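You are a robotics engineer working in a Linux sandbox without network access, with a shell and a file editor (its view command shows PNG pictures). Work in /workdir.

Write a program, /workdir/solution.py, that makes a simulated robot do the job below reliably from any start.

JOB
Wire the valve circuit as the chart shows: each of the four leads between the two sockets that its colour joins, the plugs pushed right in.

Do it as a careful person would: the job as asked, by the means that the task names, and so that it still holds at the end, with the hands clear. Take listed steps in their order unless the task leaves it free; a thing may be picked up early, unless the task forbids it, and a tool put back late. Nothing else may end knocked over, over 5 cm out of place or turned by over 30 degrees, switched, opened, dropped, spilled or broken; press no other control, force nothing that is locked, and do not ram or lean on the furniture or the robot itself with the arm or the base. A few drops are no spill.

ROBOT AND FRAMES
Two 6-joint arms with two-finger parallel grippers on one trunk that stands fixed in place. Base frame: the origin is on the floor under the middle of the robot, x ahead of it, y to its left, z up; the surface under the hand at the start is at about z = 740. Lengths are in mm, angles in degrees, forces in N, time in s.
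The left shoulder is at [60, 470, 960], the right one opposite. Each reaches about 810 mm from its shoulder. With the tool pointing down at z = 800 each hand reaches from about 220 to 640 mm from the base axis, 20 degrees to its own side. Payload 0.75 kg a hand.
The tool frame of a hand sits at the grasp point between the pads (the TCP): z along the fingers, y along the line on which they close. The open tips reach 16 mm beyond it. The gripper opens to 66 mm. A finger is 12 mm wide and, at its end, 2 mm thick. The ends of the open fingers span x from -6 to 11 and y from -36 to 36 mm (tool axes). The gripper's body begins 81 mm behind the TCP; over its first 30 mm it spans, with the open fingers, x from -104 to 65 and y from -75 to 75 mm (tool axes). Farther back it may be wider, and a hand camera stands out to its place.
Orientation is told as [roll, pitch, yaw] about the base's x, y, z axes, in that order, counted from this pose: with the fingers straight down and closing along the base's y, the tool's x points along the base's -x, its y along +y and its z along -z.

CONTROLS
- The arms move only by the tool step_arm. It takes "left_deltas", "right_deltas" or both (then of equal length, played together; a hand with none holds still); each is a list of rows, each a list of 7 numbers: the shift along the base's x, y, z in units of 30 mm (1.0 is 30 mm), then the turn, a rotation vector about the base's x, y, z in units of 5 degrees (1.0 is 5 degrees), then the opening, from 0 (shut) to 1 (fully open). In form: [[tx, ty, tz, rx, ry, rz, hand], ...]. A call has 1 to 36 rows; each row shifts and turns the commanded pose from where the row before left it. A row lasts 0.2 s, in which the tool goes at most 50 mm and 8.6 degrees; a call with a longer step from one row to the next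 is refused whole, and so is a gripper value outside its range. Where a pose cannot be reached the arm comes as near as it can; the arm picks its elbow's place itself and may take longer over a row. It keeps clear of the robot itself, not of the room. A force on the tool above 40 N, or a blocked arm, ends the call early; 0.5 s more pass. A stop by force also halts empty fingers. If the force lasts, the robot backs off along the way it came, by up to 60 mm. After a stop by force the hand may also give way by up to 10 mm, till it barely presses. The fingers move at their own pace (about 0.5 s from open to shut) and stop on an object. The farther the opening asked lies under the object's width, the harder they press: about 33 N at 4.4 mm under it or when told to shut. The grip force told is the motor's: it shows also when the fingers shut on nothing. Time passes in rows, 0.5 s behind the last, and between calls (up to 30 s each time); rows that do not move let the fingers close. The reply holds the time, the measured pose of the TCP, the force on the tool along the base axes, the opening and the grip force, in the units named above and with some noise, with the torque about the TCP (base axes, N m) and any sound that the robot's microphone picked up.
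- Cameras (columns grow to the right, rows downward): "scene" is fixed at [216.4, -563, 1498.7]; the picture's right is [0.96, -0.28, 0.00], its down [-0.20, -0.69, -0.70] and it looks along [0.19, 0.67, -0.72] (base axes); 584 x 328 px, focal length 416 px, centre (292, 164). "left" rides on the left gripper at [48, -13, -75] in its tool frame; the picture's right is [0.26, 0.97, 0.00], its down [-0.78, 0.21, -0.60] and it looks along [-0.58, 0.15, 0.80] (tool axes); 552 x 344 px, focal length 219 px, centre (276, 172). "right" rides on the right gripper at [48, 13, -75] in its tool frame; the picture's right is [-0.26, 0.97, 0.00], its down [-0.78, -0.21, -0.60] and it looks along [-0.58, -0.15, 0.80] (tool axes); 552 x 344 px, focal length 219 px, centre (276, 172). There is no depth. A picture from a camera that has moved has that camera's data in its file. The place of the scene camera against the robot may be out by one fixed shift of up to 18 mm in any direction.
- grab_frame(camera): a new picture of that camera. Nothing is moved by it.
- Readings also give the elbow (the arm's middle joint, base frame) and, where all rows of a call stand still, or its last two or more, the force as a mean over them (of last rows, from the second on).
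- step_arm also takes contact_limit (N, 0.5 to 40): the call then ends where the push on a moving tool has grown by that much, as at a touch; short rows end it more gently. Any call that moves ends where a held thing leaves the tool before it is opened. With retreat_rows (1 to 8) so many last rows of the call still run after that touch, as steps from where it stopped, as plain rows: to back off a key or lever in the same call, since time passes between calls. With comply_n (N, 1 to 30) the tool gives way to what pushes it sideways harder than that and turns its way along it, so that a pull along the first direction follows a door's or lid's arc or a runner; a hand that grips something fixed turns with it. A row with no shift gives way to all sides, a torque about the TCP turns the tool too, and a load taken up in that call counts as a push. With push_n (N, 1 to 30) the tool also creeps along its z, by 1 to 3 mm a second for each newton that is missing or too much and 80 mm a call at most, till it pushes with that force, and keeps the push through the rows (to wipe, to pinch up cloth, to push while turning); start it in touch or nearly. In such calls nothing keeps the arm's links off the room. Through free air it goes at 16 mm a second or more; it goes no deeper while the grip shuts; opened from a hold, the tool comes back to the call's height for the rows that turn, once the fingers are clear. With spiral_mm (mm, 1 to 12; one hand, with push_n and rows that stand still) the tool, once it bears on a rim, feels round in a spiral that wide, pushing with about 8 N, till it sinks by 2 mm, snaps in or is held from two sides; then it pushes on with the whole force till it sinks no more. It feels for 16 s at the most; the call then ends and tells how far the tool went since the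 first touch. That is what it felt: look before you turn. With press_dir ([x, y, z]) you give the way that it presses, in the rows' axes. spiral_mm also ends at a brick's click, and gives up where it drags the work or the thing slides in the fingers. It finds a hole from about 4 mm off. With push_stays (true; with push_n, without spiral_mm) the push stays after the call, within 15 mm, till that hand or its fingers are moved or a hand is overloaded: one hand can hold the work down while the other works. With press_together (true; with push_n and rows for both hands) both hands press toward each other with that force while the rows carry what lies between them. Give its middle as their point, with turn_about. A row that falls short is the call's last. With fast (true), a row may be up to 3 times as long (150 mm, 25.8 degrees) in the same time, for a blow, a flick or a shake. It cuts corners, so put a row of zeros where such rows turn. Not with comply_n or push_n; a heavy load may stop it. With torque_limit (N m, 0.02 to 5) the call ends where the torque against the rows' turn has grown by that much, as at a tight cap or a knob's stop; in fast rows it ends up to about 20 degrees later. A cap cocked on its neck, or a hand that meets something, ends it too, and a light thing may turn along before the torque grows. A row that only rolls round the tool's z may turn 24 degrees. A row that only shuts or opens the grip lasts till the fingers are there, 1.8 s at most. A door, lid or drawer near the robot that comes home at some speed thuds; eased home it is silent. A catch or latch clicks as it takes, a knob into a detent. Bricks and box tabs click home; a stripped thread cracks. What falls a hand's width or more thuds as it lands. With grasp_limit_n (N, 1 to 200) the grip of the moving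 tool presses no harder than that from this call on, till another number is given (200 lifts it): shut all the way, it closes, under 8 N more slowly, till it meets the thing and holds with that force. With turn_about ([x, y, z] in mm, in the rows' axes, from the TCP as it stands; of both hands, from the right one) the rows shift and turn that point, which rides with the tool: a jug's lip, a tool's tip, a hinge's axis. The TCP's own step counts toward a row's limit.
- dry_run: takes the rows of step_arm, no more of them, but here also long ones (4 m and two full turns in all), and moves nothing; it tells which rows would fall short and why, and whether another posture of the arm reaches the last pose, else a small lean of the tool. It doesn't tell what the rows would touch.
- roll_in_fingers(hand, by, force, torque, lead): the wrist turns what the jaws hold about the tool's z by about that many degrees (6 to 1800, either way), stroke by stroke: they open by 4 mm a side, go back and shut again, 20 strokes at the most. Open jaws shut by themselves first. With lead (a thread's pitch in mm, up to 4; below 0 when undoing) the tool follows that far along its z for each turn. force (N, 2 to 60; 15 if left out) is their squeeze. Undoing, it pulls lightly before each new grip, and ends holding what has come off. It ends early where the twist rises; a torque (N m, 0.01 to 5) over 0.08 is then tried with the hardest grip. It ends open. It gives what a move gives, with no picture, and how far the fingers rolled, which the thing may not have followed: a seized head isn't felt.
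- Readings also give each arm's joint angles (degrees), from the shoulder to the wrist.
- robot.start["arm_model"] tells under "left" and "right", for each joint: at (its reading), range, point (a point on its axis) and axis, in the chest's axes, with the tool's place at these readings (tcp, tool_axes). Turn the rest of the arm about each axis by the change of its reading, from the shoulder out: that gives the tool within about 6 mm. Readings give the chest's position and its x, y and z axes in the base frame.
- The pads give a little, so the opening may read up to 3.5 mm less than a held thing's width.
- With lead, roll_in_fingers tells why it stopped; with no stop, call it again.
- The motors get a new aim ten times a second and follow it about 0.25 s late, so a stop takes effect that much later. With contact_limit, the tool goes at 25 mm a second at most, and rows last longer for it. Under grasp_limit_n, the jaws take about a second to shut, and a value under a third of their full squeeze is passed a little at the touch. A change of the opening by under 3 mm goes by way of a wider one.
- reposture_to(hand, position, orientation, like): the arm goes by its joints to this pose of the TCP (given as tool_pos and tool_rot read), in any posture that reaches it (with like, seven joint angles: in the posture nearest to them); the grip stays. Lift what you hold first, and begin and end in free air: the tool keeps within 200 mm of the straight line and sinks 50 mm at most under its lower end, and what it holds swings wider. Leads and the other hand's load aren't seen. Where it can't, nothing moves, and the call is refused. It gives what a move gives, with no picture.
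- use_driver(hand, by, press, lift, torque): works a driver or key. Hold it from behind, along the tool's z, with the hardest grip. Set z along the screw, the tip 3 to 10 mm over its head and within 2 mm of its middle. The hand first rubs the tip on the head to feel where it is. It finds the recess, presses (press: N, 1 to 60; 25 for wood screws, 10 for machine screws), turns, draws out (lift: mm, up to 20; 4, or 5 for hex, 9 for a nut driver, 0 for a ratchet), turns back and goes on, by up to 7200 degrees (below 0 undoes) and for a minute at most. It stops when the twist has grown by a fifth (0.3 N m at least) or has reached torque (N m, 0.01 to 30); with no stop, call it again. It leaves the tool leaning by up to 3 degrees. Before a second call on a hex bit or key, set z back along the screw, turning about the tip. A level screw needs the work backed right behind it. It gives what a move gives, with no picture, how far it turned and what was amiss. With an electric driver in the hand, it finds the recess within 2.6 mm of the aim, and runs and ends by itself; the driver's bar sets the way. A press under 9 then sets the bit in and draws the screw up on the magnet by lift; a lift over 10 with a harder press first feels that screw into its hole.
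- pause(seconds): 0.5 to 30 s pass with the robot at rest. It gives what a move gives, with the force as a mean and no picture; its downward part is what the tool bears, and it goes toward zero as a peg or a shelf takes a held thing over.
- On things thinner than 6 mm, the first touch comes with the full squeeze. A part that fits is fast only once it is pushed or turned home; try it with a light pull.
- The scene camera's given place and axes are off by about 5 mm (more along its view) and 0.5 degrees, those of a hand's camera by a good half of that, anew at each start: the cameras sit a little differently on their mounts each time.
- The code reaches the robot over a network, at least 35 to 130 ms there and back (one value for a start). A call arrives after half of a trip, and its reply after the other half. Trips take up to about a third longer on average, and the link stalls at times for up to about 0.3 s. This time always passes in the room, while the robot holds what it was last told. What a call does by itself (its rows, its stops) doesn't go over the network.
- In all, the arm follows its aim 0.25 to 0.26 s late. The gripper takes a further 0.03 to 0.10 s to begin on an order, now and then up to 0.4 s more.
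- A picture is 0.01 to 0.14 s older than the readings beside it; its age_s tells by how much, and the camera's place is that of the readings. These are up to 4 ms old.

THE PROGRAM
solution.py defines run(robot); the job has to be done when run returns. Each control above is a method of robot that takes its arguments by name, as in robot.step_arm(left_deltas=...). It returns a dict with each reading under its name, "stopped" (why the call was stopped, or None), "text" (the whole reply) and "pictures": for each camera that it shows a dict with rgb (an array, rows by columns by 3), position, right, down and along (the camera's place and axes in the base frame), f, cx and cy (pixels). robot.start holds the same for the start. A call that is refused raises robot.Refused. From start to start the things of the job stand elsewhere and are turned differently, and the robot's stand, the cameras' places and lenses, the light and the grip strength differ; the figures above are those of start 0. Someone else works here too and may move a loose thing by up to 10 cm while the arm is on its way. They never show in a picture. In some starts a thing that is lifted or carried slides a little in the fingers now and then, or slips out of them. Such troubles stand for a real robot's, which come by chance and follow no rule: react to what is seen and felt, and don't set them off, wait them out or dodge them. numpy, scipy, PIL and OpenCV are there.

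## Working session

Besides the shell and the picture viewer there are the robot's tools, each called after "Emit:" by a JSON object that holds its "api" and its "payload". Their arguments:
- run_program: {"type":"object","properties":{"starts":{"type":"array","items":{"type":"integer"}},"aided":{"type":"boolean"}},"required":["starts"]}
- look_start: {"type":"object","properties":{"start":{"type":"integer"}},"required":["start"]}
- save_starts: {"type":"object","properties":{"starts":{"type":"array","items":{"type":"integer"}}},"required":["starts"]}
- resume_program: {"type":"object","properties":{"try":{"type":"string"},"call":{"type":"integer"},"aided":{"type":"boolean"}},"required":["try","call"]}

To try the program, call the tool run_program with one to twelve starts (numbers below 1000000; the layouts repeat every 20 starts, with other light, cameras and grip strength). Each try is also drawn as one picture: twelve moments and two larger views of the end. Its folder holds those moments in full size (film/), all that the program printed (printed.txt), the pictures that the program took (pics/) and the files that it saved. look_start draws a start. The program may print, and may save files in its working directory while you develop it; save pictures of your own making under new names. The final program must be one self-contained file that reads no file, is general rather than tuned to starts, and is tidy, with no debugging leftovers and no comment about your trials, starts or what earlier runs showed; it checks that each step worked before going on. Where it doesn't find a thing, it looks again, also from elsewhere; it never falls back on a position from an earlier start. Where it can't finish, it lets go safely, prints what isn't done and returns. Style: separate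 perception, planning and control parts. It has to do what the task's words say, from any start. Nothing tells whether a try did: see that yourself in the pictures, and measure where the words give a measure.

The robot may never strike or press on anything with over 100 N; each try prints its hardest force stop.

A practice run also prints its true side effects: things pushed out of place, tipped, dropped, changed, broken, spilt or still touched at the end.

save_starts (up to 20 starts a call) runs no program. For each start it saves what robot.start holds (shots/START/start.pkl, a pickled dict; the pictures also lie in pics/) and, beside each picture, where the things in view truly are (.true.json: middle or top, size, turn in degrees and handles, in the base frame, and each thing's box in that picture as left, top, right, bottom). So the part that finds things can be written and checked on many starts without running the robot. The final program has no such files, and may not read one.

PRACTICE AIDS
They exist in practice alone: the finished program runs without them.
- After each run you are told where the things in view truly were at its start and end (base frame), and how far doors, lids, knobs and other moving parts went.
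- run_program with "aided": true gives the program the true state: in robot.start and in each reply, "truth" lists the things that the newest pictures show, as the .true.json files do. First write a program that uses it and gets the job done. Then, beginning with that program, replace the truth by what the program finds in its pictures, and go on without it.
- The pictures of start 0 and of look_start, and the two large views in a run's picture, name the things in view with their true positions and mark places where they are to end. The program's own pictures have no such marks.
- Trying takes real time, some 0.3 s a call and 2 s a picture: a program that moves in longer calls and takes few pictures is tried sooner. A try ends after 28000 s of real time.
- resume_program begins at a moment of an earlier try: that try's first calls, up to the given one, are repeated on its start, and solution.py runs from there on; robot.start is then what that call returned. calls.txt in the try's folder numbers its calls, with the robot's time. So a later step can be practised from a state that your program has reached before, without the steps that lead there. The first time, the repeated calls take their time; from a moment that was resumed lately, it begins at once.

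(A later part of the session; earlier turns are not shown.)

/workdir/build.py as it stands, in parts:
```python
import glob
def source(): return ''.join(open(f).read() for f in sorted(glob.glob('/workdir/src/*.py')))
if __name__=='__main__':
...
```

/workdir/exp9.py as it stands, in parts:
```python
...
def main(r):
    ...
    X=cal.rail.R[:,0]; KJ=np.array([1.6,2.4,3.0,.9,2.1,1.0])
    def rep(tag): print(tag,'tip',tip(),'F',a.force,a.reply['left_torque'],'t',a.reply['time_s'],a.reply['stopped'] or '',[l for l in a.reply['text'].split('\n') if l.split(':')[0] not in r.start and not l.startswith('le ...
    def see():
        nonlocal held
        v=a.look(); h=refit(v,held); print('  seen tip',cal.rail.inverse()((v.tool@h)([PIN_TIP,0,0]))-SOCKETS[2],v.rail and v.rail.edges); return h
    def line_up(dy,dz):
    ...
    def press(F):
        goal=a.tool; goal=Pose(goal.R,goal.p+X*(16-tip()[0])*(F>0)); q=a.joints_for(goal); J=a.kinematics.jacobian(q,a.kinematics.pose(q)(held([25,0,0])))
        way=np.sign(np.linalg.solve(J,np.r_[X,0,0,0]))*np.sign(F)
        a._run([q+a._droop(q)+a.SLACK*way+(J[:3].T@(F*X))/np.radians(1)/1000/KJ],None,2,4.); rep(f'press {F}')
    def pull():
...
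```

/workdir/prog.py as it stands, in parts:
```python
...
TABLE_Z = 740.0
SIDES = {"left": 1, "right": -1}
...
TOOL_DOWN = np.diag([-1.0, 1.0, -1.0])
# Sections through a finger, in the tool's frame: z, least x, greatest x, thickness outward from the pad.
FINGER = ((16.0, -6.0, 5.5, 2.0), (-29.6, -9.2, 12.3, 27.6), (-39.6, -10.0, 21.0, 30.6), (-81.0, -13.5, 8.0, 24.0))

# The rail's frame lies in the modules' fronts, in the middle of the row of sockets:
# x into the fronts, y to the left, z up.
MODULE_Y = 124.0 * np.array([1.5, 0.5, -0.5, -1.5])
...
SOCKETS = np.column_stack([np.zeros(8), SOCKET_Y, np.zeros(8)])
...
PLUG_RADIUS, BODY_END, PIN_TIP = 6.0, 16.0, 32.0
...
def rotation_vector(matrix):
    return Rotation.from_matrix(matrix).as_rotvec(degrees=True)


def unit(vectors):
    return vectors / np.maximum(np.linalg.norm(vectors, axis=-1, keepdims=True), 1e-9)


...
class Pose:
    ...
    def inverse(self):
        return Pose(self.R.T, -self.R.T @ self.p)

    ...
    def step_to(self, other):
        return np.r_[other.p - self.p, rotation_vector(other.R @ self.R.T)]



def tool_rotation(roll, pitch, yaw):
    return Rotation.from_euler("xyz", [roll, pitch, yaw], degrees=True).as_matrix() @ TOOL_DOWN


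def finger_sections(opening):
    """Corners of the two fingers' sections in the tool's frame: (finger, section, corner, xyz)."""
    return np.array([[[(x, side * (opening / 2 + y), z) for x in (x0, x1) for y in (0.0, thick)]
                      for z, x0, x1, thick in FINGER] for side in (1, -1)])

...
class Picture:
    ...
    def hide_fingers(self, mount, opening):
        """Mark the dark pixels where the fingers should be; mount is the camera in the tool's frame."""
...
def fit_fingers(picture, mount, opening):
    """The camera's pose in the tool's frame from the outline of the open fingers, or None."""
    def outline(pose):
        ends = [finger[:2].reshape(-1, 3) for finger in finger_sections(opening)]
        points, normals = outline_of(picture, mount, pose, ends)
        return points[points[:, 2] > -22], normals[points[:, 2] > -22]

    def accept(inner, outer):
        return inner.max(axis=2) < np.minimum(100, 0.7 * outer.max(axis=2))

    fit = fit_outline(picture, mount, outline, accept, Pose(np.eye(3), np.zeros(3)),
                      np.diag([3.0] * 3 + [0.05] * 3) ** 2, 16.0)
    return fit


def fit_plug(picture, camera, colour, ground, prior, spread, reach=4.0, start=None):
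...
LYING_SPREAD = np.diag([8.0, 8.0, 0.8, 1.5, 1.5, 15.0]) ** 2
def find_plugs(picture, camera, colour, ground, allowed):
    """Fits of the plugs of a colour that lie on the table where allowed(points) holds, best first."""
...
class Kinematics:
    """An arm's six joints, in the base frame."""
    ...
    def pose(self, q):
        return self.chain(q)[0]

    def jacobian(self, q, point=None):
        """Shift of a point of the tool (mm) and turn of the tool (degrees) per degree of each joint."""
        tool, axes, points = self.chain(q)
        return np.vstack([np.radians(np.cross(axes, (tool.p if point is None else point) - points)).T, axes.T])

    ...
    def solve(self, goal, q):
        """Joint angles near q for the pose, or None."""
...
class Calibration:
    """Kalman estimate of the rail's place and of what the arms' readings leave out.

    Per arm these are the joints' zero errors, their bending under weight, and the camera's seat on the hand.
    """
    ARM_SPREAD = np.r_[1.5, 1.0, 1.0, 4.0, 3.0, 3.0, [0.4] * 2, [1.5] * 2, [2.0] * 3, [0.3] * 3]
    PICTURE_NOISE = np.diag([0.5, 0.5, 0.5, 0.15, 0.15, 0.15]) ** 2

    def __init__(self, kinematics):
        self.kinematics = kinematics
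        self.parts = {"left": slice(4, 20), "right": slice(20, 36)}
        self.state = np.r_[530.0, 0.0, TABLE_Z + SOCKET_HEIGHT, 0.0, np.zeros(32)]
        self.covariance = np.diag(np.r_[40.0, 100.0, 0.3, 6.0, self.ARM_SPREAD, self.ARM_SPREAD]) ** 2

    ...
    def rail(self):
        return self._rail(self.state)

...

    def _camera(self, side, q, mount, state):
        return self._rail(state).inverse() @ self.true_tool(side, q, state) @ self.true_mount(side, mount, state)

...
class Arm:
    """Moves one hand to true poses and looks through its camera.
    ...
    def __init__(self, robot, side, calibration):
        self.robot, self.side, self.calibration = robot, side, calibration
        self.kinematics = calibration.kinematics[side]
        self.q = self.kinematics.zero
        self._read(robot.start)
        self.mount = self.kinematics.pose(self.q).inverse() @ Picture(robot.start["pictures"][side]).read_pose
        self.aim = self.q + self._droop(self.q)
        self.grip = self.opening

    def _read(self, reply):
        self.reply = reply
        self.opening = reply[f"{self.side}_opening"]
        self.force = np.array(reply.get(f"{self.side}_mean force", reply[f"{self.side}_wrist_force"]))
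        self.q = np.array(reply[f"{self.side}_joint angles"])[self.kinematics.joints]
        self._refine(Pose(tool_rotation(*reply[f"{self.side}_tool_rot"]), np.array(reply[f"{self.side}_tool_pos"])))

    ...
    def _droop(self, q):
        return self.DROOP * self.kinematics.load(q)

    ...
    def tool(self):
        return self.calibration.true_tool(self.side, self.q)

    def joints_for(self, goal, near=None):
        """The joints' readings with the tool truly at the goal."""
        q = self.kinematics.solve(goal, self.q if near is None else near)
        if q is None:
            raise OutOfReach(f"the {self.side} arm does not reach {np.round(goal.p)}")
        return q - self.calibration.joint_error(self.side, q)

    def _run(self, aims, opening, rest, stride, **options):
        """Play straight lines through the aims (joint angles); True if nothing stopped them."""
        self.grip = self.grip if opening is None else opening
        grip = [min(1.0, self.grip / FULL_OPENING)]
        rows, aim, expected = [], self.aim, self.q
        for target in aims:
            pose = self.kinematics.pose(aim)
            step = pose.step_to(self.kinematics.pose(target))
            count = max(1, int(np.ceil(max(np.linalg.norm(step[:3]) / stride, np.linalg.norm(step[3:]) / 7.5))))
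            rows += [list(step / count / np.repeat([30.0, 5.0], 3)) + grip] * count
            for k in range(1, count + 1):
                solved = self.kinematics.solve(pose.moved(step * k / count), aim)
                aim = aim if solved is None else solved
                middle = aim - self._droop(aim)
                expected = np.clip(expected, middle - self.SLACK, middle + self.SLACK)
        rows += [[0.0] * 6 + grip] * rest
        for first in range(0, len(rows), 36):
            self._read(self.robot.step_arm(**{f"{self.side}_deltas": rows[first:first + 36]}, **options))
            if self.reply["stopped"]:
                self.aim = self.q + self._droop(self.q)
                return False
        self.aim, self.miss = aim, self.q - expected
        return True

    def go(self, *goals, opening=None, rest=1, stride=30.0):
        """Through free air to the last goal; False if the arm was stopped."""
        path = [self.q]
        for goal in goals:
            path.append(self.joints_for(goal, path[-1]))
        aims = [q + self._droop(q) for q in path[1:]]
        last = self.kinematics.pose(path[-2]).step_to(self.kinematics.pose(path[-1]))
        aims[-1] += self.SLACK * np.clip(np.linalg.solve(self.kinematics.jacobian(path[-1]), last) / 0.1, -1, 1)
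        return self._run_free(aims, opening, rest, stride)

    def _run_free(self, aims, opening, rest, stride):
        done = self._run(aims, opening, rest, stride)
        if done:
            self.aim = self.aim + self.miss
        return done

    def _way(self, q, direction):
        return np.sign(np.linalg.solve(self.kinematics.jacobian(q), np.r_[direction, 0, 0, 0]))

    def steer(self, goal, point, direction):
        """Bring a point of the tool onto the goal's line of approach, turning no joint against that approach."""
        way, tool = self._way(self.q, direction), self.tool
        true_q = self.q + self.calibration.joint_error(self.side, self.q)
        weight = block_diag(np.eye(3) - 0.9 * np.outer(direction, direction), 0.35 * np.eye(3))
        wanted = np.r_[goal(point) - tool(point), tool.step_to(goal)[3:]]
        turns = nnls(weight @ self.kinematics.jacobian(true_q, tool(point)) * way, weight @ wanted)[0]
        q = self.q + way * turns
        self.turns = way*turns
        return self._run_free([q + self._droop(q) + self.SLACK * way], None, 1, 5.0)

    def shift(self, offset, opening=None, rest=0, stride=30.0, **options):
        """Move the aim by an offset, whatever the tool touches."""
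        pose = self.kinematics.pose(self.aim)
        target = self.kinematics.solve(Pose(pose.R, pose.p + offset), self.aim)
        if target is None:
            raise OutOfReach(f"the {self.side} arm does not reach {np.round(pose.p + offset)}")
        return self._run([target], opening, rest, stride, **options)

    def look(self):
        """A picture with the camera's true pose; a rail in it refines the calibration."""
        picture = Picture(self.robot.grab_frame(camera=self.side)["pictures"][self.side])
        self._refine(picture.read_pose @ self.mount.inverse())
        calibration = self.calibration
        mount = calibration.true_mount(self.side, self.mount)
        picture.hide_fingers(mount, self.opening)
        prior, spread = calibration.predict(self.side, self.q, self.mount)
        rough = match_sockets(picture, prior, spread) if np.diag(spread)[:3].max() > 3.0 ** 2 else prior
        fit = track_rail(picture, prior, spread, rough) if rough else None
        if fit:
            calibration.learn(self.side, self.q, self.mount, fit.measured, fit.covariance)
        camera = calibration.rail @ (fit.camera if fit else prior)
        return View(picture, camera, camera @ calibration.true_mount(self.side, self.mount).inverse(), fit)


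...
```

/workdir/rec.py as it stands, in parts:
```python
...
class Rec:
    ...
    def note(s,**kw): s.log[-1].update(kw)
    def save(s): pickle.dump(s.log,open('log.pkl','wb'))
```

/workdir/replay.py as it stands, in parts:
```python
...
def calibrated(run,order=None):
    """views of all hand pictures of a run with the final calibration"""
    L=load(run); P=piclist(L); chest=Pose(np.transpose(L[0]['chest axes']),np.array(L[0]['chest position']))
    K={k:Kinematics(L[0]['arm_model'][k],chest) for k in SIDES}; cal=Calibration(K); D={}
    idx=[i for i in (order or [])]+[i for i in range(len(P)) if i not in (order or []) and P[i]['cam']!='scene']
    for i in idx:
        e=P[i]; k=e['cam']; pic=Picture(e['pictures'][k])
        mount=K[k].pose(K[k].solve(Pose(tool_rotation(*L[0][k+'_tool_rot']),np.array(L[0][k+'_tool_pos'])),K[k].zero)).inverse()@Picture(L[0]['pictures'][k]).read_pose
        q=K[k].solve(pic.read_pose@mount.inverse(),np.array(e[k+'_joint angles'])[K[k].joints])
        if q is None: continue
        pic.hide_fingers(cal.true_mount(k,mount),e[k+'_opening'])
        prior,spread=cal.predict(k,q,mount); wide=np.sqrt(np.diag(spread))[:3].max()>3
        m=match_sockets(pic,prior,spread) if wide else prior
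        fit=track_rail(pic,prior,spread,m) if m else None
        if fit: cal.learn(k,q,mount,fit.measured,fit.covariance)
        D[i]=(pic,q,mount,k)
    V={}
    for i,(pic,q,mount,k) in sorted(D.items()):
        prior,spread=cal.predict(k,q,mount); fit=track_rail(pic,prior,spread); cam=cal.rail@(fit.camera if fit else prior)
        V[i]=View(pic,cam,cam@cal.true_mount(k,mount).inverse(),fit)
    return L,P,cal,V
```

```bash
cd /workdir && python3 - <<'E'
p='src/a_head.py'; s=open(p).read()
a=s.index('# Sections through'); b=s.index("\n# The rail's frame")
s=s[:a]+'''# Sections through a finger, in the tool's frame: z, least and greatest x, least and greatest y outside the pad.
FINGER = ((16.0, -2.1, 7.8, 0.0, 1.8), (-29.6, -17.3, 17.0, 4.2, 21.8),
          (-42.0, -21.0, 24.0, 5.0, 30.0), (-81.0, -30.0, 12.0, 8.0, 26.0))
'''+s[b:]
open(p,'w').write(s)
p='src/b_geom.py'; s=open(p).read()
s=s.replace('''for y in (0.0, thick)]
                      for z, x0, x1, thick in FINGER]''','''for y in (y0, y1)]
                      for z, x0, x1, y0, y1 in FINGER]''')
open(p,'w').write(s)
p='src/d_plug.py'; s=open(p).read()
s=s.replace('''                      np.diag([3.0] * 3 + [0.05] * 3) ** 2, 16.0)
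    return fit''','''                      np.diag([3.0] * 3 + [0.05] * 3) ** 2, 18.0)
    return fit.pose.inverse() @ mount if fit is not None and fit.share > 0.6 else None''')
open(p,'w').write(s)
p='src/e_model.py'; s=open(p).read()
s=s.replace('''    def _camera(self''','''    def seat_camera(self, side, shift):
        """Take in how far the camera truly sits from its given place on the hand."""
        index = np.r_[self.parts[side]][10:13]
        total = self.covariance[np.ix_(index, index)] + 0.4 ** 2 * np.eye(3)
        gain = self.covariance[:, index] @ np.linalg.inv(total)
        self.state = self.state + gain @ (shift - self.state[index])
        self.covariance = self.covariance - gain @ total @ gain.T

    def _camera(self''').replace("[2.0] * 3, [0.3] * 3]","[3.0] * 3, [0.3] * 3]")
open(p,'w').write(s)
p='src/g_arm.py'; s=open(p).read()
s=s.replace('''        self.grip = self.opening
''','''        self.grip = self.opening
        self.seated = False
''',1)
s=s.replace('''        calibration = self.calibration
        mount =''','''        calibration = self.calibration
        if not self.seated and self.opening > 60:
            seat = fit_fingers(picture, self.mount, self.opening)
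            if seat is not None:
                calibration.seat_camera(self.side, seat.p - self.mount.p)
                self.seated = True
        mount =''')
s=s.replace('''    def _run_free(self, aims, opening, rest, stride):
        done = self._run(aims, opening, rest, stride)
        if done:
            self.aim = self.aim + self.miss
        return done

''','')
s=s.replace("return self._run_free(aims, opening, rest, stride)","return self._run(aims, opening, rest, stride, learn=1.0)")
s=s.replace("def _run(self, aims, opening, rest, stride, **options):","def _run(self, aims, opening, rest, stride, learn=0.0, **options):")
s=s.replace("self.aim, self.miss = aim, self.q - expected","self.aim = aim + learn * (self.q - expected)")
s=s.replace("def steer(self, goal, point, direction):","def steer(self, goal, point, direction, learn=0.5):")
s=s.replace('''        self.turns = way*turns
        return self._run_free([q + self._droop(q) + self.SLACK * way], None, 1, 5.0)''','''        return self._run([q + self._droop(q) + self.SLACK * way], None, 1, 5.0, learn)''')
open(p,'w').write(s)
p='replay.py'; s=open(p).read()
s=s.replace("        pic.hide_fingers(","""        if k not in seated and e[k+'_opening']>60:
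            seat=fit_fingers(pic,mount,e[k+'_opening'])
            if seat: cal.seat_camera(k,seat.p-mount.p); seated.add(k)
        pic.hide_fingers(""").replace("D={}\n","D={}; seated=set()\n")
open(p,'w').write(s)
E
python3 build.py; cat > solution.py <<'E'
import sys; sys.path.insert(0,'/workdir')
from prog import *
from rec import Rec
import traceback
def P(p,a): return Pose(tool_rotation(*a),np.array(p,float))
def run(robot):
    r=Rec(robot)
    try: main(r)
    except Exception: traceback.print_exc(file=sys.stdout)
    r.save()
def main(r):
    chest=Pose(np.transpose(r.start['chest axes']),np.array(r.start['chest position']))
    cal=Calibration({k:Kinematics(r.start['arm_model'][k],chest) for k in SIDES})
    A={k:Arm(r,k,cal) for k in SIDES}; a=A['left']
    def truth(c,p):
        t=min([t for t in r.log[-1]['truth'] if t['name']==c+' plug'],key=lambda t:np.linalg.norm(t['centre']-p)); return t['centre'],t['yaw'],t['tilt']
    A['right'].go(P([280,-380,1000],[0,0,0]))
    a.go(P([300,100,880],[0,-45,0])); v=a.look()
    ground=np.median(v.picture.rgb[:60].reshape(-1,3),0)
    a.go(P([400,60,860],[0,-50,0])); v2=a.look()
    a.go(P([360,100,820],[0,-20,0])); v=a.look()
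    ok=lambda p:(p[:,0]>220)&(p[:,0]<cal.rail.p[0]-10)
    f=max(find_plugs(v.picture,v.camera,'blue',ground,ok)[:2],key=lambda f:f.pose.p[1]); plug=f.pose; print(plug.p,truth('blue',plug.p))
    pitch=-12; pad=np.array([2.3,0,11.]); DOWN=np.array([0,0,-1.])
    def grasp(plug,up):
        yaw=np.degrees(np.arctan2(plug.R[1,0],plug.R[0,0])); R=tool_rotation(0,pitch,yaw)
        p=plug.p-R@pad; tips=finger_sections(30)[:,0].reshape(-1,3)@R.T
        p[2]=TABLE_Z-tips[:,2].min()+up; return Pose(R,p)
    a.go(grasp(plug,60),grasp(plug,35),opening=30)
    for up in (20,10):
        v=a.look(); f=fit_plug(v.picture,v.camera,'blue',ground,plug,LYING_SPREAD,8); plug=f.pose
        a.steer(grasp(plug,up),pad,DOWN); print('  plug',plug.p,f.share,'err',grasp(plug,up).step_to(a.tool))
    g=grasp(plug,0)
    a.shift(np.array([0,0,-25.]),contact_limit=4,stride=6); print('touch',g.step_to(a.tool),a.force,a.reply['stopped'])
    v=a.look(); f=fit_plug(v.picture,v.camera,'blue',ground,plug,LYING_SPREAD,4); print('  plug',f.pose.p,'in tool',v.tool.inverse()(f.pose.p))
    a.shift(np.zeros(3),opening=0,rest=2); print('shut',a.opening,g.step_to(a.tool),a.force)
    v=a.look(); held=v.tool.inverse()@f.pose; held.p[1]=0; ax=held.R[:,0].copy(); ax[1]=0; ax=unit(ax); held.R=np.column_stack([ax,[0,1,0],np.cross(ax,[0,1,0])])
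    print('held',held.p,rotation_vector(held.R@TOOL_DOWN))
    def refit(v,held):
        S=np.zeros((6,6)); S[:3,:3]=v.tool.R@np.diag([2,.5,1.])**2@v.tool.R.T; S[3:,3:]=v.tool.R@np.diag([.5,3,.7])**2@v.tool.R.T
        v.picture.hidden[:]=0
        f=fit_plug(v.picture,v.camera,'blue',ground,v.tool@held,S,5)
        if f is None: print('  no fit'); return held
        h=v.tool.inverse()@f.pose; r.note(cam_pose=v.camera,plug_pose=f.pose); print('      in hand',held.step_to(h),round(f.share,2),'truth',truth('blue',f.pose.p),'est',f.pose([3,0,0])); return h
    refit(v,held)
    a.shift(np.array([-10,0,50.])); v=a.look(); refit(v,held)
    def at(gap,dy=0,dz=0): return cal.rail@Pose(np.eye(3),SOCKETS[2]+[-gap-PIN_TIP,dy,dz])@held.inverse()
    def tip(v=None): return cal.rail.inverse()(((v.tool if v else a.tool)@held)([PIN_TIP,0,0]))-SOCKETS[2]
    KJ=np.array([1.6,2.4,3.0,.9,2.1,1.0]); X=cal.rail.R[:,0]; pt=held([PIN_TIP,0,0])
    def rep(tag): print(tag,'tip',tip(),'F',a.force,a.reply['left_torque'],a.reply['stopped'] or '',[l for l in a.reply['text'].split('\n') if 'went' in l or 'sound' in l or 'click' in l])
    def see():
        v=a.look(); h=refit(v,held); print('      seen tip',cal.rail.inverse()((v.tool@h)([PIN_TIP,0,0]))-SOCKETS[2],v.rail and v.rail.edges); return h
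    def line_up(dy,dz):
        a.go(at(45,dy,dz),at(22,dy,dz)); a.look()
        for d in (14,8,3): a.steer(at(d,dy,dz),pt,X)
        rep(f'lined {dy} {dz}')
    def press(F,depth):
        goal=a.tool; goal=Pose(goal.R,goal.p+X*(depth-tip()[0])); q=a.joints_for(goal); J=a.kinematics.jacobian(q,a.kinematics.pose(q)(held([25,0,0])))
        way=np.sign(np.linalg.solve(J,np.r_[X,0,0,0]))*np.sign(F)
        a._run([q+a._droop(q)+a.SLACK*way+(J[:3].T@(F*X))/np.radians(1)/1000/KJ],None,2,4.); rep(f'   press {F}')
    def pull():
        for F in (-3,-6,-10,-14,-18):
            press(F,tip()[0]-3)
            if tip()[0]<6: break
        a.shift(-X*20,stride=8)
    for n,(dy,dz) in enumerate(((0,0),(-2,0),(2,0),(0,2),(0,-2),(-3,0),(3.5,0),(0,3.5),(0,-3.5))):
        line_up(dy,dz)
        a.steer(at(-6,dy,dz),pt,X,learn=0); rep('   in')
        if tip()[0]>3.5:
            if n==0:
                for F in (3,6,10,15,20,26): press(F,16); see()
            else: press(3,10)
            pull()
        else: see(); a.shift(-X*25,stride=8)
    line_up(-4,0); see()
    a._read(r.step_arm(left_deltas=[[0]*7]*4,push_n=15,spiral_mm=6,press_dir=list(X))); a.aim=a.q+a._droop(a.q); rep('spiral'); see()
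    a.shift(np.zeros(3),opening=30,rest=2); a.shift(np.array([-20,0,40.])); a.look()
E
```

```text
(no output)
```

Emit:
{"api": "run_program", "payload": {"starts": [0], "aided": true}}

```text
start 0: the program ran to its end; ended at 114 s after 104 calls; force stops 0; side effects: none; picture: runs/011_start0/film.png
truly, at the start (base frame, mm): red lead middle [374.0, -108.0, 744.0]; red plug middle [471.0, -23.0, 746.0], turned -56.0 degrees; red plug middle [495.0, -64.0, 746.0], turned -57.0 degrees; black lead middle [271.0, 211.0, 743.0]; black plug middle [398.0, 186.0, 746.0], turned -112.0 degrees; black plug middle [380.0, 142.0, 746.0], turned -112.0 degrees; green lead middle [300.0, -195.0, 743.0]; green plug middle [425.0, -170.0, 747.0], turned -95.0 degrees; green plug middle [428.0, -223.0, 746.0], turned -90.0 degrees; blue lead middle [347.0, 27.0, 743.0]; blue plug middle [464.0, 82.0, 746.0], turned -76.0 degrees; blue plug middle [476.0, 36.0, 746.0], turned -76.0 degrees; end cap middle [330.0, 427.0, 764.0], turned -20.0 degrees; small piston middle [447.0, 429.0, 755.0], turned -90.0 degrees; end cap middle [330.0, 485.0, 764.0], turned -55.0 degrees; cap stand middle [330.0, 485.0, 752.0], turned -90.0 degrees
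truly, at the end (base frame, mm): red lead middle [374.0, -108.0, 744.0]; red plug middle [471.0, -23.0, 746.0], turned -56.0 degrees; red plug middle [495.0, -64.0, 746.0], turned -57.0 degrees; black lead middle [271.0, 211.0, 743.0]; black plug middle [398.0, 186.0, 746.0], turned -112.0 degrees; black plug middle [380.0, 142.0, 746.0], turned -112.0 degrees; green lead middle [300.0, -195.0, 743.0]; green plug middle [425.0, -170.0, 747.0], turned -95.0 degrees; blue lead middle [359.0, 67.0, 743.0]; blue plug middle [494.0, 75.0, 747.0], turned -95.0 degrees; blue plug middle [476.0, 33.0, 747.0], turned -91.0 degrees; wiring chart middle [734.0, 11.0, 893.0], turned -85.0 degrees; end cap middle [330.0, 427.0, 764.0], turned -20.0 degrees; small parts tray middle [470.0, 475.0, 744.0], turned -90.0 degrees; end cap middle [330.0, 485.0, 764.0], turned -55.0 degrees; cap stand middle [330.0, 485.0, 752.0], turned -90.0 degrees
.   0.9  2.8] F [-7.2  6.4  1.7] [-0.08, -0.05, 0.04]  []
   in tip [ 0.6 -1.7  0.6] F [-11.2   6.3   0.8] [-0.03, -0.12, 0.11]  []
      in hand [ 0.4 -0.2 -0.8 -0.  -2.8 -0.1] 0.47 truth ([496.0, 87.0, 782.0], -91.0, 94) est [486.7  81.1 781.9]
      seen tip [ 0.2 -1.8  3. ] 68
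lined 0 -2 tip [-4.2  0.9 -2.4] F [-6.3  6.4  1. ] [-0.04, -0.07, 0.06]  []
   in tip [ 4.6  0.3 -3.6] F [-9.1  8.2  2.6] [-0.06, -0.06, 0.1]  []
   press 3 tip [ 9.5  0.1 -3.5] F [-13.4  10.    4.1] [0.02, -0.03, 0.11]  []
   press -3 tip [ 9.1  0.1 -3.4] F [13.  -8.8 -2.5] [0.02, 0.05, -0.13]  []
   press -6 tip [-9.7 -8.7 -9.3] F [ 7.8 -5.8 -1.5] [0.09, 0.02, -0.02]  []
lined -3 0 tip [-2.6 -2.5 -0.9] F [-8.   5.2  1.8] [-0.01, -0.05, 0.04]  []
   in tip [ 0.5 -6.2 -2.8] F [-11.9   7.8   1.8] [-0.06, -0.07, 0.08]  []
      in hand [ 0.4 -0.2 -0.8 -0.  -3.3 -0.1] 0.44 truth ([496.0, 82.0, 779.0], -91.0, 94) est [486.7  76.5 778.5]
      seen tip [ 0.2 -6.5 -0.2] 51
lined 3.5 0 tip [-4.3  2.9 -0.7] F [-6.4  5.9  1. ] [-0.12, -0.01, 0.07]  []
   in tip [ 1.9  0.6 -2.3] F [-9.1  7.   1. ] [-0.03, -0.07, 0.08]  []
      in hand [ 0.4 -0.2 -0.8 -0.  -3.2 -0. ] 0.42 truth ([497.0, 89.0, 779.0], -91.0, 95) est [487.8  83.3 778.7]
      seen tip [1.4 0.3 0.2] 59
lined 0 3.5 tip [-3.8 -0.5  3. ] F [-6.3  6.2  1.2] [-0.04, -0.06, 0.06]  []
   in tip [ 0.6 -1.1  3.3] F [-10.8   8.3   2.5] [-0.08, -0.09, 0.02]  []
      in hand [ 0.4 -0.1 -0.8 -0.1 -3.  -0.2] 0.45 truth ([496.0, 87.0, 785.0], -91.0, 95) est [486.5  81.4 784.3]
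      seen tip [ 0.1 -1.2  5.7] 70
lined 0 -3.5 tip [-2.6 -0.3 -3.7] F [-7.8  6.6  1.9] [-0.05, -0.06, 0.02]  []
   in tip [ 3.9  0.1 -3.5] F [-7.2  6.6  0.6] [-0.07, -0.08, 0.08]  []
   press 3 tip [ 6.5  0.1 -3.6] F [-11.6   7.3   3. ] [0.18, 0.07, 0.18]  []
   press -3 tip [ 3.4  0.1 -3.9] F [ 9.  -6.7 -0.7] [-0.01, -0.22, -0.08]  []
lined -4 0 tip [-1.9 -5.  -0.4] F [-7.1  5.4  1.3] [-0.04, -0.06, 0.03]  []
      in hand [ 0.1 -0.1 -0.5 -0.1 -2.3 -0.5] 0.41 truth ([493.0, 84.0, 781.0], -91.0, 95) est [484.3  77.4 780.1]
      seen tip [-1.7 -4.7  1.4] 58
spiral tip [  7.7 -11.9  -6.5] F [-15.1   3.1  -0.8] [0.03, -0.03, 0.01] stopped in row 4 (left hand): it sank and bears again, or is held from two sides; the commanded pose is now the measured one ['the left tool went since the first touch: [8.0, -2.2, -0.7]']
      in hand [-0.3 -0.6  0.9 -0.  -2.5 -0.5] 0.13 truth ([499.0, 79.0, 779.0], -99.0, 121) est [494.2  71.2 775. ]
      seen tip [  8.4 -12.3  -6. ] 65
```

```bash
cd /workdir && cut -c1-200 runs/011_start0/printed.txt | head -85
```

```text
[454.4  78.3 746. ] ([464.0, 82.0, 746.0], -76.0, 90)
  plug [453.   77.9 746.1] 0.6442307692307693 err [-0.4 -0.4 -1.5  0.2  0.2  0.1]
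  plug [453.3  78.  746.1] 0.6238532110091743 err [-0.8 -0.8  0.5  0.2  0.2 -0.1]
touch [-0.3 -0.5  0.   0.2  0.2 -0.1] [ 2.1 -2.2  1.7] stopped in row 5 (left hand): the force on the tool changed by as much as was asked; the commanded pose now lies on the row's line, as far along 
  plug [453.5  77.6 745.9] in tool [ 1.8 -0.1 11.4]
shut 11.5 [-0.3 -0.8  0.1  0.1  0.1 -0.2] [ 2.1 -2.6  0.1]
held [ 1.9  0.  11.3] [ 0.  11.3  0. ]
      in hand [-1.1  0.6  0.4  0.   1.6  0.2] 0.31 truth ([464.0, 82.0, 747.0], -76.0, 90) est [457.5  78.6 745.7]
      in hand [ 0.4  0.  -0.8 -0.   0.8 -0.2] 0.53 truth ([456.0, 83.0, 788.0], -75.0, 90) est [448.5  79.4 787.6]
lined 0 0 tip [-3.4 -0.2 -0.5] F [-7.5  6.2  0. ] [-0.1, -0.01, 0.03]  []
   in tip [ 2.  -0.4 -1.7] F [-10.7   7.7   2.7] [-0.03, -0.09, 0.08]  []
      in hand [ 0.3  0.1 -0.5 -0.   0.7 -0.3] 0.4 truth ([497.0, 88.0, 779.0], -90.0, 89) est [489.1  83.8 779. ]
      seen tip [ 1.6 -0.4 -1.5] 58
lined -2 0 tip [-3.7 -1.9 -0. ] F [-7.4  7.2  1.7] [0.02, -0.06, 0.12]  []
   in tip [ 0.8 -3.4 -0.8] F [-12.5   7.9   3. ] [-0.01, -0.15, 0.1]  []
      in hand [ 0.3 -0.1 -0.8 -0.  -3.  -0.2] 0.43 truth ([496.0, 85.0, 780.0], -91.0, 94) est [487.7  80.5 780.2]
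      seen tip [ 0.4 -3.6  1.5] 57
lined 2 0 tip [-2.4  2.  -0.6] F [-5.9  6.5  0.5] [-0.04, -0.03, 0.05]  []
   in tip [ 2.2  0.4 -2.5] F [-8.5  6.1  0.7] [0.01, -0.06, 0.04]  []
      in hand [ 0.2 -0.2 -0.8 -0.  -2.6 -0.1] 0.39 truth ([497.0, 89.0, 779.0], -91.0, 94) est [488.8  83.9 778.5]
      seen tip [ 1.7  0.1 -0.3] 62
lined 0 2 tip [-4.   0.9  2.8] F [-7.2  6.4  1.7] [-0.08, -0.05, 0.04]  []
   in tip [ 0.6 -1.7  0.6] F [-11.2   6.3   0.8] [-0.03, -0.12, 0.11]  []
      in hand [ 0.4 -0.2 -0.8 -0.  -2.8 -0.1] 0.47 truth ([496.0, 87.0, 782.0], -91.0, 94) est [486.7  81.1 781.9]
      seen tip [ 0.2 -1.8  3. ] 68
lined 0 -2 tip [-4.2  0.9 -2.4] F [-6.3  6.4  1. ] [-0.04, -0.07, 0.06]  []
   in tip [ 4.6  0.3 -3.6] F [-9.1  8.2  2.6] [-0.06, -0.06, 0.1]  []
   press 3 tip [ 9.5  0.1 -3.5] F [-13.4  10.    4.1] [0.02, -0.03, 0.11]  []
   press -3 tip [ 9.1  0.1 -3.4] F [13.  -8.8 -2.5] [0.02, 0.05, -0.13]  []
   press -6 tip [-9.7 -8.7 -9.3] F [ 7.8 -5.8 -1.5] [0.09, 0.02, -0.02]  []
lined -3 0 tip [-2.6 -2.5 -0.9] F [-8.   5.2  1.8] [-0.01, -0.05, 0.04]  []
   in tip [ 0.5 -6.2 -2.8] F [-11.9   7.8   1.8] [-0.06, -0.07, 0.08]  []
      in hand [ 0.4 -0.2 -0.8 -0.  -3.3 -0.1] 0.44 truth ([496.0, 82.0, 779.0], -91.0, 94) est [486.7  76.5 778.5]
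      seen tip [ 0.2 -6.5 -0.2] 51
lined 3.5 0 tip [-4.3  2.9 -0.7] F [-6.4  5.9  1. ] [-0.12, -0.01, 0.07]  []
   in tip [ 1.9  0.6 -2.3] F [-9.1  7.   1. ] [-0.03, -0.07, 0.08]  []
      in hand [ 0.4 -0.2 -0.8 -0.  -3.2 -0. ] 0.42 truth ([497.0, 89.0, 779.0], -91.0, 95) est [487.8  83.3 778.7]
      seen tip [1.4 0.3 0.2] 59
lined 0 3.5 tip [-3.8 -0.5  3. ] F [-6.3  6.2  1.2] [-0.04, -0.06, 0.06]  []
   in tip [ 0.6 -1.1  3.3] F [-10.8   8.3   2.5] [-0.08, -0.09, 0.02]  []
      in hand [ 0.4 -0.1 -0.8 -0.1 -3.  -0.2] 0.45 truth ([496.0, 87.0, 785.0], -91.0, 95) est [486.5  81.4 784.3]
      seen tip [ 0.1 -1.2  5.7] 70
lined 0 -3.5 tip [-2.6 -0.3 -3.7] F [-7.8  6.6  1.9] [-0.05, -0.06, 0.02]  []
   in tip [ 3.9  0.1 -3.5] F [-7.2  6.6  0.6] [-0.07, -0.08, 0.08]  []
   press 3 tip [ 6.5  0.1 -3.6] F [-11.6   7.3   3. ] [0.18, 0.07, 0.18]  []
   press -3 tip [ 3.4  0.1 -3.9] F [ 9.  -6.7 -0.7] [-0.01, -0.22, -0.08]  []
lined -4 0 tip [-1.9 -5.  -0.4] F [-7.1  5.4  1.3] [-0.04, -0.06, 0.03]  []
      in hand [ 0.1 -0.1 -0.5 -0.1 -2.3 -0.5] 0.41 truth ([493.0, 84.0, 781.0], -91.0, 95) est [484.3  77.4 780.1]
      seen tip [-1.7 -4.7  1.4] 58
spiral tip [  7.7 -11.9  -6.5] F [-15.1   3.1  -0.8] [0.03, -0.03, 0.01] stopped in row 4 (left hand): it sank and bears again, or is held from two sides; the commanded pose is now the measured one ['
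      in hand [-0.3 -0.6  0.9 -0.  -2.5 -0.5] 0.13 truth ([499.0, 79.0, 779.0], -99.0, 121) est [494.2  71.2 775. ]
      seen tip [  8.4 -12.3  -6. ] 65
```

```bash
cd /workdir && python3 - <<'E'
s=open('solution.py').read()
a=s.index("    for n,(dy,dz) in enumerate(")
s=s[:a]+'''    def enter(dy,dz):
        line_up(dy,dz); a.steer(at(-2,dy,dz),pt,X,learn=0); rep('   touch'); press(6,4)
    for n,(dy,dz) in enumerate(((0,0),(1.5,0),(-1.5,0),(0,1.5),(0,-1.5),(-2.5,0),(2.5,0),(0,2.5),(0,-2.5),(0,0))):
        held=refit(a.look(),held) if n else held; pt=held([PIN_TIP,0,0])
        enter(dy,dz)
        if tip()[0]>3.5:
            if n in(0,9):
                for F in (6,10,15,20,26): press(F,16); see()
            if n<9: pull()
        else: see(); a.shift(-X*25,stride=8)
    press(1,tip()[0]); see()
    a.shift(np.zeros(3),opening=30,rest=2); see(); a.shift(np.array([-20,0,40.])); a.look()
'''
open('solution.py','w').write(s)
E
```

```text
(no output)
```

Emit:
{"api": "run_program", "payload": {"starts": [0], "aided": true}}

```text
start 0: the program ran to its end; ended at 143 s after 136 calls; force stops 0; side effects: none; picture: runs/012_start0/film.png
truly, at the start (base frame, mm): red lead middle [374.0, -108.0, 744.0]; red plug middle [471.0, -23.0, 746.0], turned -56.0 degrees; red plug middle [495.0, -64.0, 746.0], turned -57.0 degrees; black lead middle [271.0, 211.0, 743.0]; black plug middle [398.0, 186.0, 746.0], turned -112.0 degrees; black plug middle [380.0, 142.0, 746.0], turned -112.0 degrees; green lead middle [300.0, -195.0, 743.0]; green plug middle [425.0, -170.0, 747.0], turned -95.0 degrees; green plug middle [428.0, -223.0, 746.0], turned -90.0 degrees; blue lead middle [347.0, 27.0, 743.0]; blue plug middle [464.0, 82.0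, 746.0], turned -76.0 degrees; blue plug middle [476.0, 36.0, 746.0], turned -76.0 degrees; end cap middle [330.0, 427.0, 764.0], turned -20.0 degrees; small piston middle [447.0, 429.0, 755.0], turned -90.0 degrees; end cap middle [330.0, 485.0, 764.0], turned -55.0 degrees; cap stand middle [330.0, 485.0, 752.0], turned -90.0 degrees
truly, at the end (base frame, mm): red lead middle [374.0, -108.0, 744.0]; red plug middle [471.0, -23.0, 746.0], turned -56.0 degrees; red plug middle [495.0, -64.0, 746.0], turned -57.0 degrees; black lead middle [271.0, 211.0, 743.0]; black plug middle [398.0, 186.0, 746.0], turned -112.0 degrees; black plug middle [380.0, 142.0, 746.0], turned -112.0 degrees; green lead middle [300.0, -195.0, 743.0]; green plug middle [425.0, -170.0, 747.0], turned -95.0 degrees; blue lead middle [358.0, 72.0, 743.0]; blue plug middle [490.0, 103.0, 747.0], turned -89.0 degrees; blue plug middle [479.0, 32.0, 747.0], turned -93.0 degrees; wiring chart middle [734.0, 11.0, 893.0], turned -85.0 degrees; end cap middle [330.0, 427.0, 764.0], turned -20.0 degrees; small parts tray middle [470.0, 475.0, 744.0], turned -90.0 degrees; end cap middle [330.0, 485.0, 764.0], turned -55.0 degrees; cap stand middle [330.0, 485.0, 752.0], turned -90.0 degrees
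d [ 0.   0.   0.1 -0.1 -1.3  0.3] 0.51 truth ([496.0, 85.0, 780.0], -94.0, 97) est [480.7  72.9 780.9]
      seen tip [-0.4 -3.3  1.5] 47
      in hand [ 0.1  0.   0.2 -0.  -0.4  0.1] 0.39 truth ([491.0, 102.0, 772.0], -92.0, 99) est [476.   89.6 772.4]
lined 2.5 0 tip [-3.7  3.  -0.1] F [-8.7  6.3  0.3] [0.01, -0.07, 0.01]  []
   touch tip [-0.5  1.5 -0.6] F [-9.7  7.7  0.4] [0.0, -0.08, 0.0]  []
   press 6 tip [ 2.9  1.1 -2.4] F [-16.5   8.5  -1.5] [-0.04, -0.19, 0.19]  []
      in hand [-0.1  0.  -0.1 -0.1 -1.   0.2] 0.51 truth ([499.0, 90.0, 777.0], -93.0, 96) est [484.6  76.  776.5]
      seen tip [ 3.9  0.1 -3.2] 45
      in hand [-0.2  0.  -0.1 -0.1  0.1  0.6] 0.45 truth ([491.0, 105.0, 772.0], -93.0, 97) est [475.8  92.4 772.4]
lined 0 2.5 tip [-2.8 -0.7  2.2] F [-9.3  8.9  0.5] [-0.07, -0.03, 0.06]  []
   touch tip [-0.6 -1.2  1.6] F [-11.3   8.6   1.5] [-0.02, -0.04, 0.07]  []
   press 6 tip [ 0.1 -2.2  0.6] F [-8.  -0.   1.4] [0.2, 0.16, 0.12]  []
      in hand [ 0.   0.   0.1 -0.1 -1.3 -0.1] 0.52 truth ([496.0, 87.0, 780.0], -93.0, 96) est [480.4  73.3 781. ]
      seen tip [-0.  -2.1  1.3] 43
      in hand [ 0.2 -0.  -0.2 -0.  -2.9 -0.1] 0.44 truth ([492.0, 105.0, 774.0], -92.0, 99) est [476.8  91.7 774.4]
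lined 0 -2.5 tip [-3.7  1.  -1.9] F [-10.5   9.6   0.7] [-0.08, -0.06, 0.0]  []
   touch tip [ 1.1  1.  -2.2] F [-11.3   7.9   0.4] [-0.03, -0.08, 0.02]  []
   press 6 tip [ 1.4  1.2 -2.6] F [-6.3 -1.8  6. ] [0.12, -0.43, 0.44]  []
      in hand [-0.   0.   0.1 -0.1 -0.8  0.1] 0.51 truth ([497.0, 90.0, 777.0], -92.0, 95) est [481.9  76.5 777.7]
      seen tip [ 0.9  1.  -2.2] 38
      in hand [ 0.   0.1  0.2 -0.   0.6 -0.3] 0.55 truth ([490.0, 106.0, 769.0], -91.0, 97) est [475.4  92.7 769.5]
lined 0 0 tip [-3.5 -0.5  0.2] F [-7.8  6.   2. ] [0.01, 0.06, -0.04]  []
   touch tip [-0.3 -0.9 -1.4] F [-10.6   8.4   0.9] [-0.08, -0.04, 0.02]  []
   press 6 tip [ 1.9  0.8 -2.1] F [-21.4  12.    2.1] [-0.21, -0.5, 0.4]  []
      in hand [-0.  -0.  -0.2 -0.1 -1.5  0.2] 0.5 truth ([498.0, 89.0, 777.0], -92.0, 96) est [483.   76.3 778.6]
      seen tip [ 1.7  0.6 -0.9] 40
   press 1 tip [ -8.4  15.5 -12.7] F [-3.   2.  -0.4] [0.0, 0.08, -0.07]  []
      in hand [-0.1  0.   0.1 -0.1 -0.1 -0. ] 0.5 truth ([488.0, 103.0, 766.0], -92.0, 97) est [473.8  90.5 766.6]
      seen tip [ -7.9  15.1 -13. ] None
      in hand [ 1.8 -1.3  0.8  0.1 -2.2 -1. ] 0.21 truth ([490.0, 103.0, 747.0], -89.0, 90) est [472.3  89.  766.3]
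      seen tip [ -9.4  14.  -12.2] 28
```

```bash
cd /workdir && cut -c1-200 runs/012_start0/printed.txt | head -80 | tail -73
```

```text
      in hand [-0.7  0.3  0.2  0.   0.9  0.2] 0.25 truth ([464.0, 82.0, 747.0], -75.0, 90) est [456.3  77.2 745.8]
      in hand [ 0.1 -0.  -0.7 -0.   1.1 -0.1] 0.54 truth ([455.0, 84.0, 787.0], -75.0, 90) est [446.9  78.8 786.9]
lined 0 0 tip [-2.9 -0.3 -0.5] F [-7.1  6.4  0.4] [-0.04, -0.1, 0.03]  []
   touch tip [ 2.1  0.1 -0.9] F [-6.7  6.   1.3] [-0.01, -0.07, 0.06]  []
   press 6 tip [ 7.3  0.  -0.5] F [-6.9  2.7 -1.4] [0.05, 0.28, 0.0]  []
   press 6 tip [12.7  0.  -0.7] F [-18.5  11.1   2.9] [-0.08, -0.04, 0.12]  []
      in hand [-0.1 -0.  -0.5 -0.   2.  -0.2] 0.32 truth ([508.0, 89.0, 780.0], -90.0, 90) est [498.9  82.5 779.8]
      seen tip [12.4 -0.  -1.1] 66
   press 10 tip [16.3  0.3 -0.6] F [-16.6   7.6  -0.8] [0.0, 0.23, 0.04]  []
      in hand [-0.1 -0.  -0.1 -0.   1.6 -0.2] 0.3 truth ([512.0, 89.0, 780.0], -90.0, 90) est [502.3  82.  779.5]
      seen tip [16.2  0.  -1.2] 70
   press 15 tip [16.9  0.4 -0.4] F [-15.    0.4  -1.4] [0.06, 0.4, 0.17]  []
      in hand [ 0.1 -0.1  0.1 -0.   2.1 -0. ] 0.3 truth ([512.0, 89.0, 780.0], -90.0, 90) est [502.1  80.9 779.2]
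      seen tip [16.7 -0.1 -1.7] 77
   press 20 tip [16.9  0.6 -0.4] F [-29.1   9.5  -3.7] [-0.07, 0.17, 0.12]  []
      in hand [-0.  -0.1  0.1 -0.   1.7 -0.1] 0.31 truth ([512.0, 89.0, 780.0], -91.0, 90) est [501.2  79.8 779.3]
      seen tip [16.8 -0.  -1.5] 80
   press 26 tip [17.3  0.7  0.1] F [-31.    6.9  -3.8] [-0.13, 0.41, 0.14]  []
      in hand [ 0.3 -0.2  0.  -0.   1.8 -0.1] 0.31 truth ([513.0, 89.0, 780.0], -91.0, 89) est [500.4  78.7 779.6]
      seen tip [16.9 -0.  -1.1] 87
   press -3 tip [17.   0.1  0.3] F [ 8.8 -5.  -4.8] [-0.05, -0.08, -0.05]  []
   press -6 tip [16.9  0.2  0.4] F [15.7 -9.5 -2.7] [0.03, 0.03, -0.06]  []
   press -10 tip [14.3  0.1  0.2] F [15.1 -6.4  0. ] [0.12, -0.18, 0.04]  []
   press -14 tip [-23.4 -25.6  -7.9] F [ 5.8 -3.   0.6] [0.07, 0.03, 0.0]  []
      in hand [-0.3 -0.1 -0.1 -0.1 -2.5 -1.2] 0.45 truth ([454.0, 70.0, 764.0], -93.0, 94) est [443.7  61.9 763.7]
lined 1.5 0 tip [-4.6  0.5 -0.1] F [-5.5  6.3  2.1] [0.06, 0.01, 0.0]  []
   touch tip [0.7 0.2 0. ] F [-7.7  6.3  1.6] [-0.02, -0.05, 0.06]  []
   press 6 tip [ 1.7  0.1 -0.8] F [-13.8   8.   -0.5] [-0.1, 0.11, 0.03]  []
      in hand [ 0.7 -0.  -0.5  0.  -1.1  0.2] 0.34 truth ([497.0, 89.0, 780.0], -92.0, 93) est [484.   78.8 780.2]
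      seen tip [0.8 0.2 0.6] 54
      in hand [ 0.9 -0.  -0.8  0.  -1.7  0.5] 0.48 truth ([490.0, 102.0, 774.0], -91.0, 94) est [477.8  91.8 774.1]
lined -1.5 0 tip [-3.6 -0.5  0.1] F [-7.8  7.   1.9] [0.02, -0.07, 0.07]  []
   touch tip [ 0.5 -0.9 -1.3] F [-10.5   7.7   3. ] [-0.04, -0.1, 0.06]  []
   press 6 tip [ 5.4  0.6 -0.8] F [-11.    5.7  -0.4] [0.02, 0.06, 0.08]  []
   press -3 tip [-3.9 -1.9 -3.9] F [ 7.5 -6.9 -2.3] [0.1, 0.03, -0.09]  []
      in hand [ 0.3 -0.2 -0.5 -0.  -0.2  0.4] 0.56 truth ([473.0, 88.0, 775.0], -91.0, 91) est [459.7  78.2 775.4]
lined 0 1.5 tip [-2.3 -0.4  1.2] F [-6.1  5.1  2.1] [0.06, 0.0, 0.06]  []
   touch tip [-0.6 -1.1  1.3] F [-9.9  7.7  1.4] [0.0, -0.06, 0.05]  []
   press 6 tip [-0.1 -2.4  0.4] F [-15.7   7.6   1.7] [0.21, 0.11, 0.12]  []
      in hand [ 0.3 -0.  -0.1 -0.  -2.7 -0.3] 0.45 truth ([496.0, 87.0, 780.0], -92.0, 95) est [482.5  76.  781. ]
      seen tip [-0.3 -2.2  1.8] 50
      in hand [ 0.5 -0.  -0.1 -0.  -6.8 -0.7] 0.49 truth ([493.0, 100.0, 775.0], -91.0, 100) est [479.6  89.7 776.5]
lined 0 -1.5 tip [-4.2 -0.7 -1.7] F [-8.3  7.   0.5] [0.01, -0.03, 0.05]  []
   touch tip [-0.7 -1.3 -3.7] F [-10.9   8.7   1. ] [-0.01, -0.07, 0.06]  []
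   press 6 tip [-0.1 -3.  -3.7] F [-12.8   4.2   4.6] [0.26, 0.17, 0.22]  []
      in hand [ 0.2 -0.   0.1 -0.  -0.4 -0. ] 0.51 truth ([496.0, 86.0, 776.0], -92.0, 92) est [481.2  74.1 776.9]
      seen tip [-0.6 -2.9 -3.4] 40
      in hand [ 0.3  0.   0.1 -0.  -4.2 -0.8] 0.5 truth ([492.0, 103.0, 768.0], -92.0, 102) est [477.4  91.1 768.8]
lined -2.5 0 tip [-3.4 -3.   0.5] F [-10.5   7.6   2.1] [-0.04, -0.01, 0.04]  []
   touch tip [-0.3 -3.2  0.4] F [-5.2  4.5  1.7] [0.01, 0.04, 0.06]  []
   press 6 tip [-0.1 -3.2  0.6] F [-20.2  10.9   1. ] [-0.1, -0.02, 0.12]  []
      in hand [ 0.   0.   0.1 -0.1 -1.3  0.3] 0.51 truth ([496.0, 85.0, 780.0], -94.0, 97) est [480.7  72.9 780.9]
      seen tip [-0.4 -3.3  1.5] 47
      in hand [ 0.1  0.   0.2 -0.  -0.4  0.1] 0.39 truth ([491.0, 102.0, 772.0], -92.0, 99) est [476.   89.6 772.4]
lined 2.5 0 tip [-3.7  3.  -0.1] F [-8.7  6.3  0.3] [0.01, -0.07, 0.01]  []
   touch tip [-0.5  1.5 -0.6] F [-9.7  7.7  0.4] [0.0, -0.08, 0.0]  []
   press 6 tip [ 2.9  1.1 -2.4] F [-16.5   8.5  -1.5] [-0.04, -0.19, 0.19]  []
      in hand [-0.1  0.  -0.1 -0.1 -1.   0.2] 0.51 truth ([499.0, 90.0, 777.0], -93.0, 96) est [484.6  76.  776.5]
      seen tip [ 3.9  0.1 -3.2] 45
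      in hand [-0.2  0.  -0.1 -0.1  0.1  0.6] 0.45 truth ([491.0, 105.0, 772.0], -93.0, 97) est [475.8  92.4 772.4]
lined 0 2.5 tip [-2.8 -0.7  2.2] F [-9.3  8.9  0.5] [-0.07, -0.03, 0.06]  []
   touch tip [-0.6 -1.2  1.6] F [-11.3   8.6   1.5] [-0.02, -0.04, 0.07]  []
   press 6 tip [ 0.1 -2.2  0.6] F [-8.  -0.   1.4] [0.2, 0.16, 0.12]  []
      in hand [ 0.   0.   0.1 -0.1 -1.3 -0.1] 0.52 truth ([496.0, 87.0, 780.0], -93.0, 96) est [480.4  73.3 781. ]
      seen tip [-0.  -2.1  1.3] 43
      in hand [ 0.2 -0.  -0.2 -0.  -2.9 -0.1] 0.44 truth ([492.0, 105.0, 774.0], -92.0, 99) est [476.8  91.7 774.4]
lined 0 -2.5 tip [-3.7  1.  -1.9] F [-10.5   9.6   0.7] [-0.08, -0.06, 0.0]  []
   touch tip [ 1.1  1.  -2.2] F [-11.3   7.9   0.4] [-0.03, -0.08, 0.02]  []
   press 6 tip [ 1.4  1.2 -2.6] F [-6.3 -1.8  6. ] [0.12, -0.43, 0.44]  []
      in hand [-0.   0.   0.1 -0.1 -0.8  0.1] 0.51 truth ([497.0, 90.0, 777.0], -92.0, 95) est [481.9  76.5 777.7]
      seen tip [ 0.9  1.  -2.2] 38
      in hand [ 0.   0.1  0.2 -0.   0.6 -0.3] 0.55 truth ([490.0, 106.0, 769.0], -91.0, 97) est [475.4  92.7 769.5]
lined 0 0 tip [-3.5 -0.5  0.2] F [-7.8  6.   2. ] [0.01, 0.06, -0.04]  []
```

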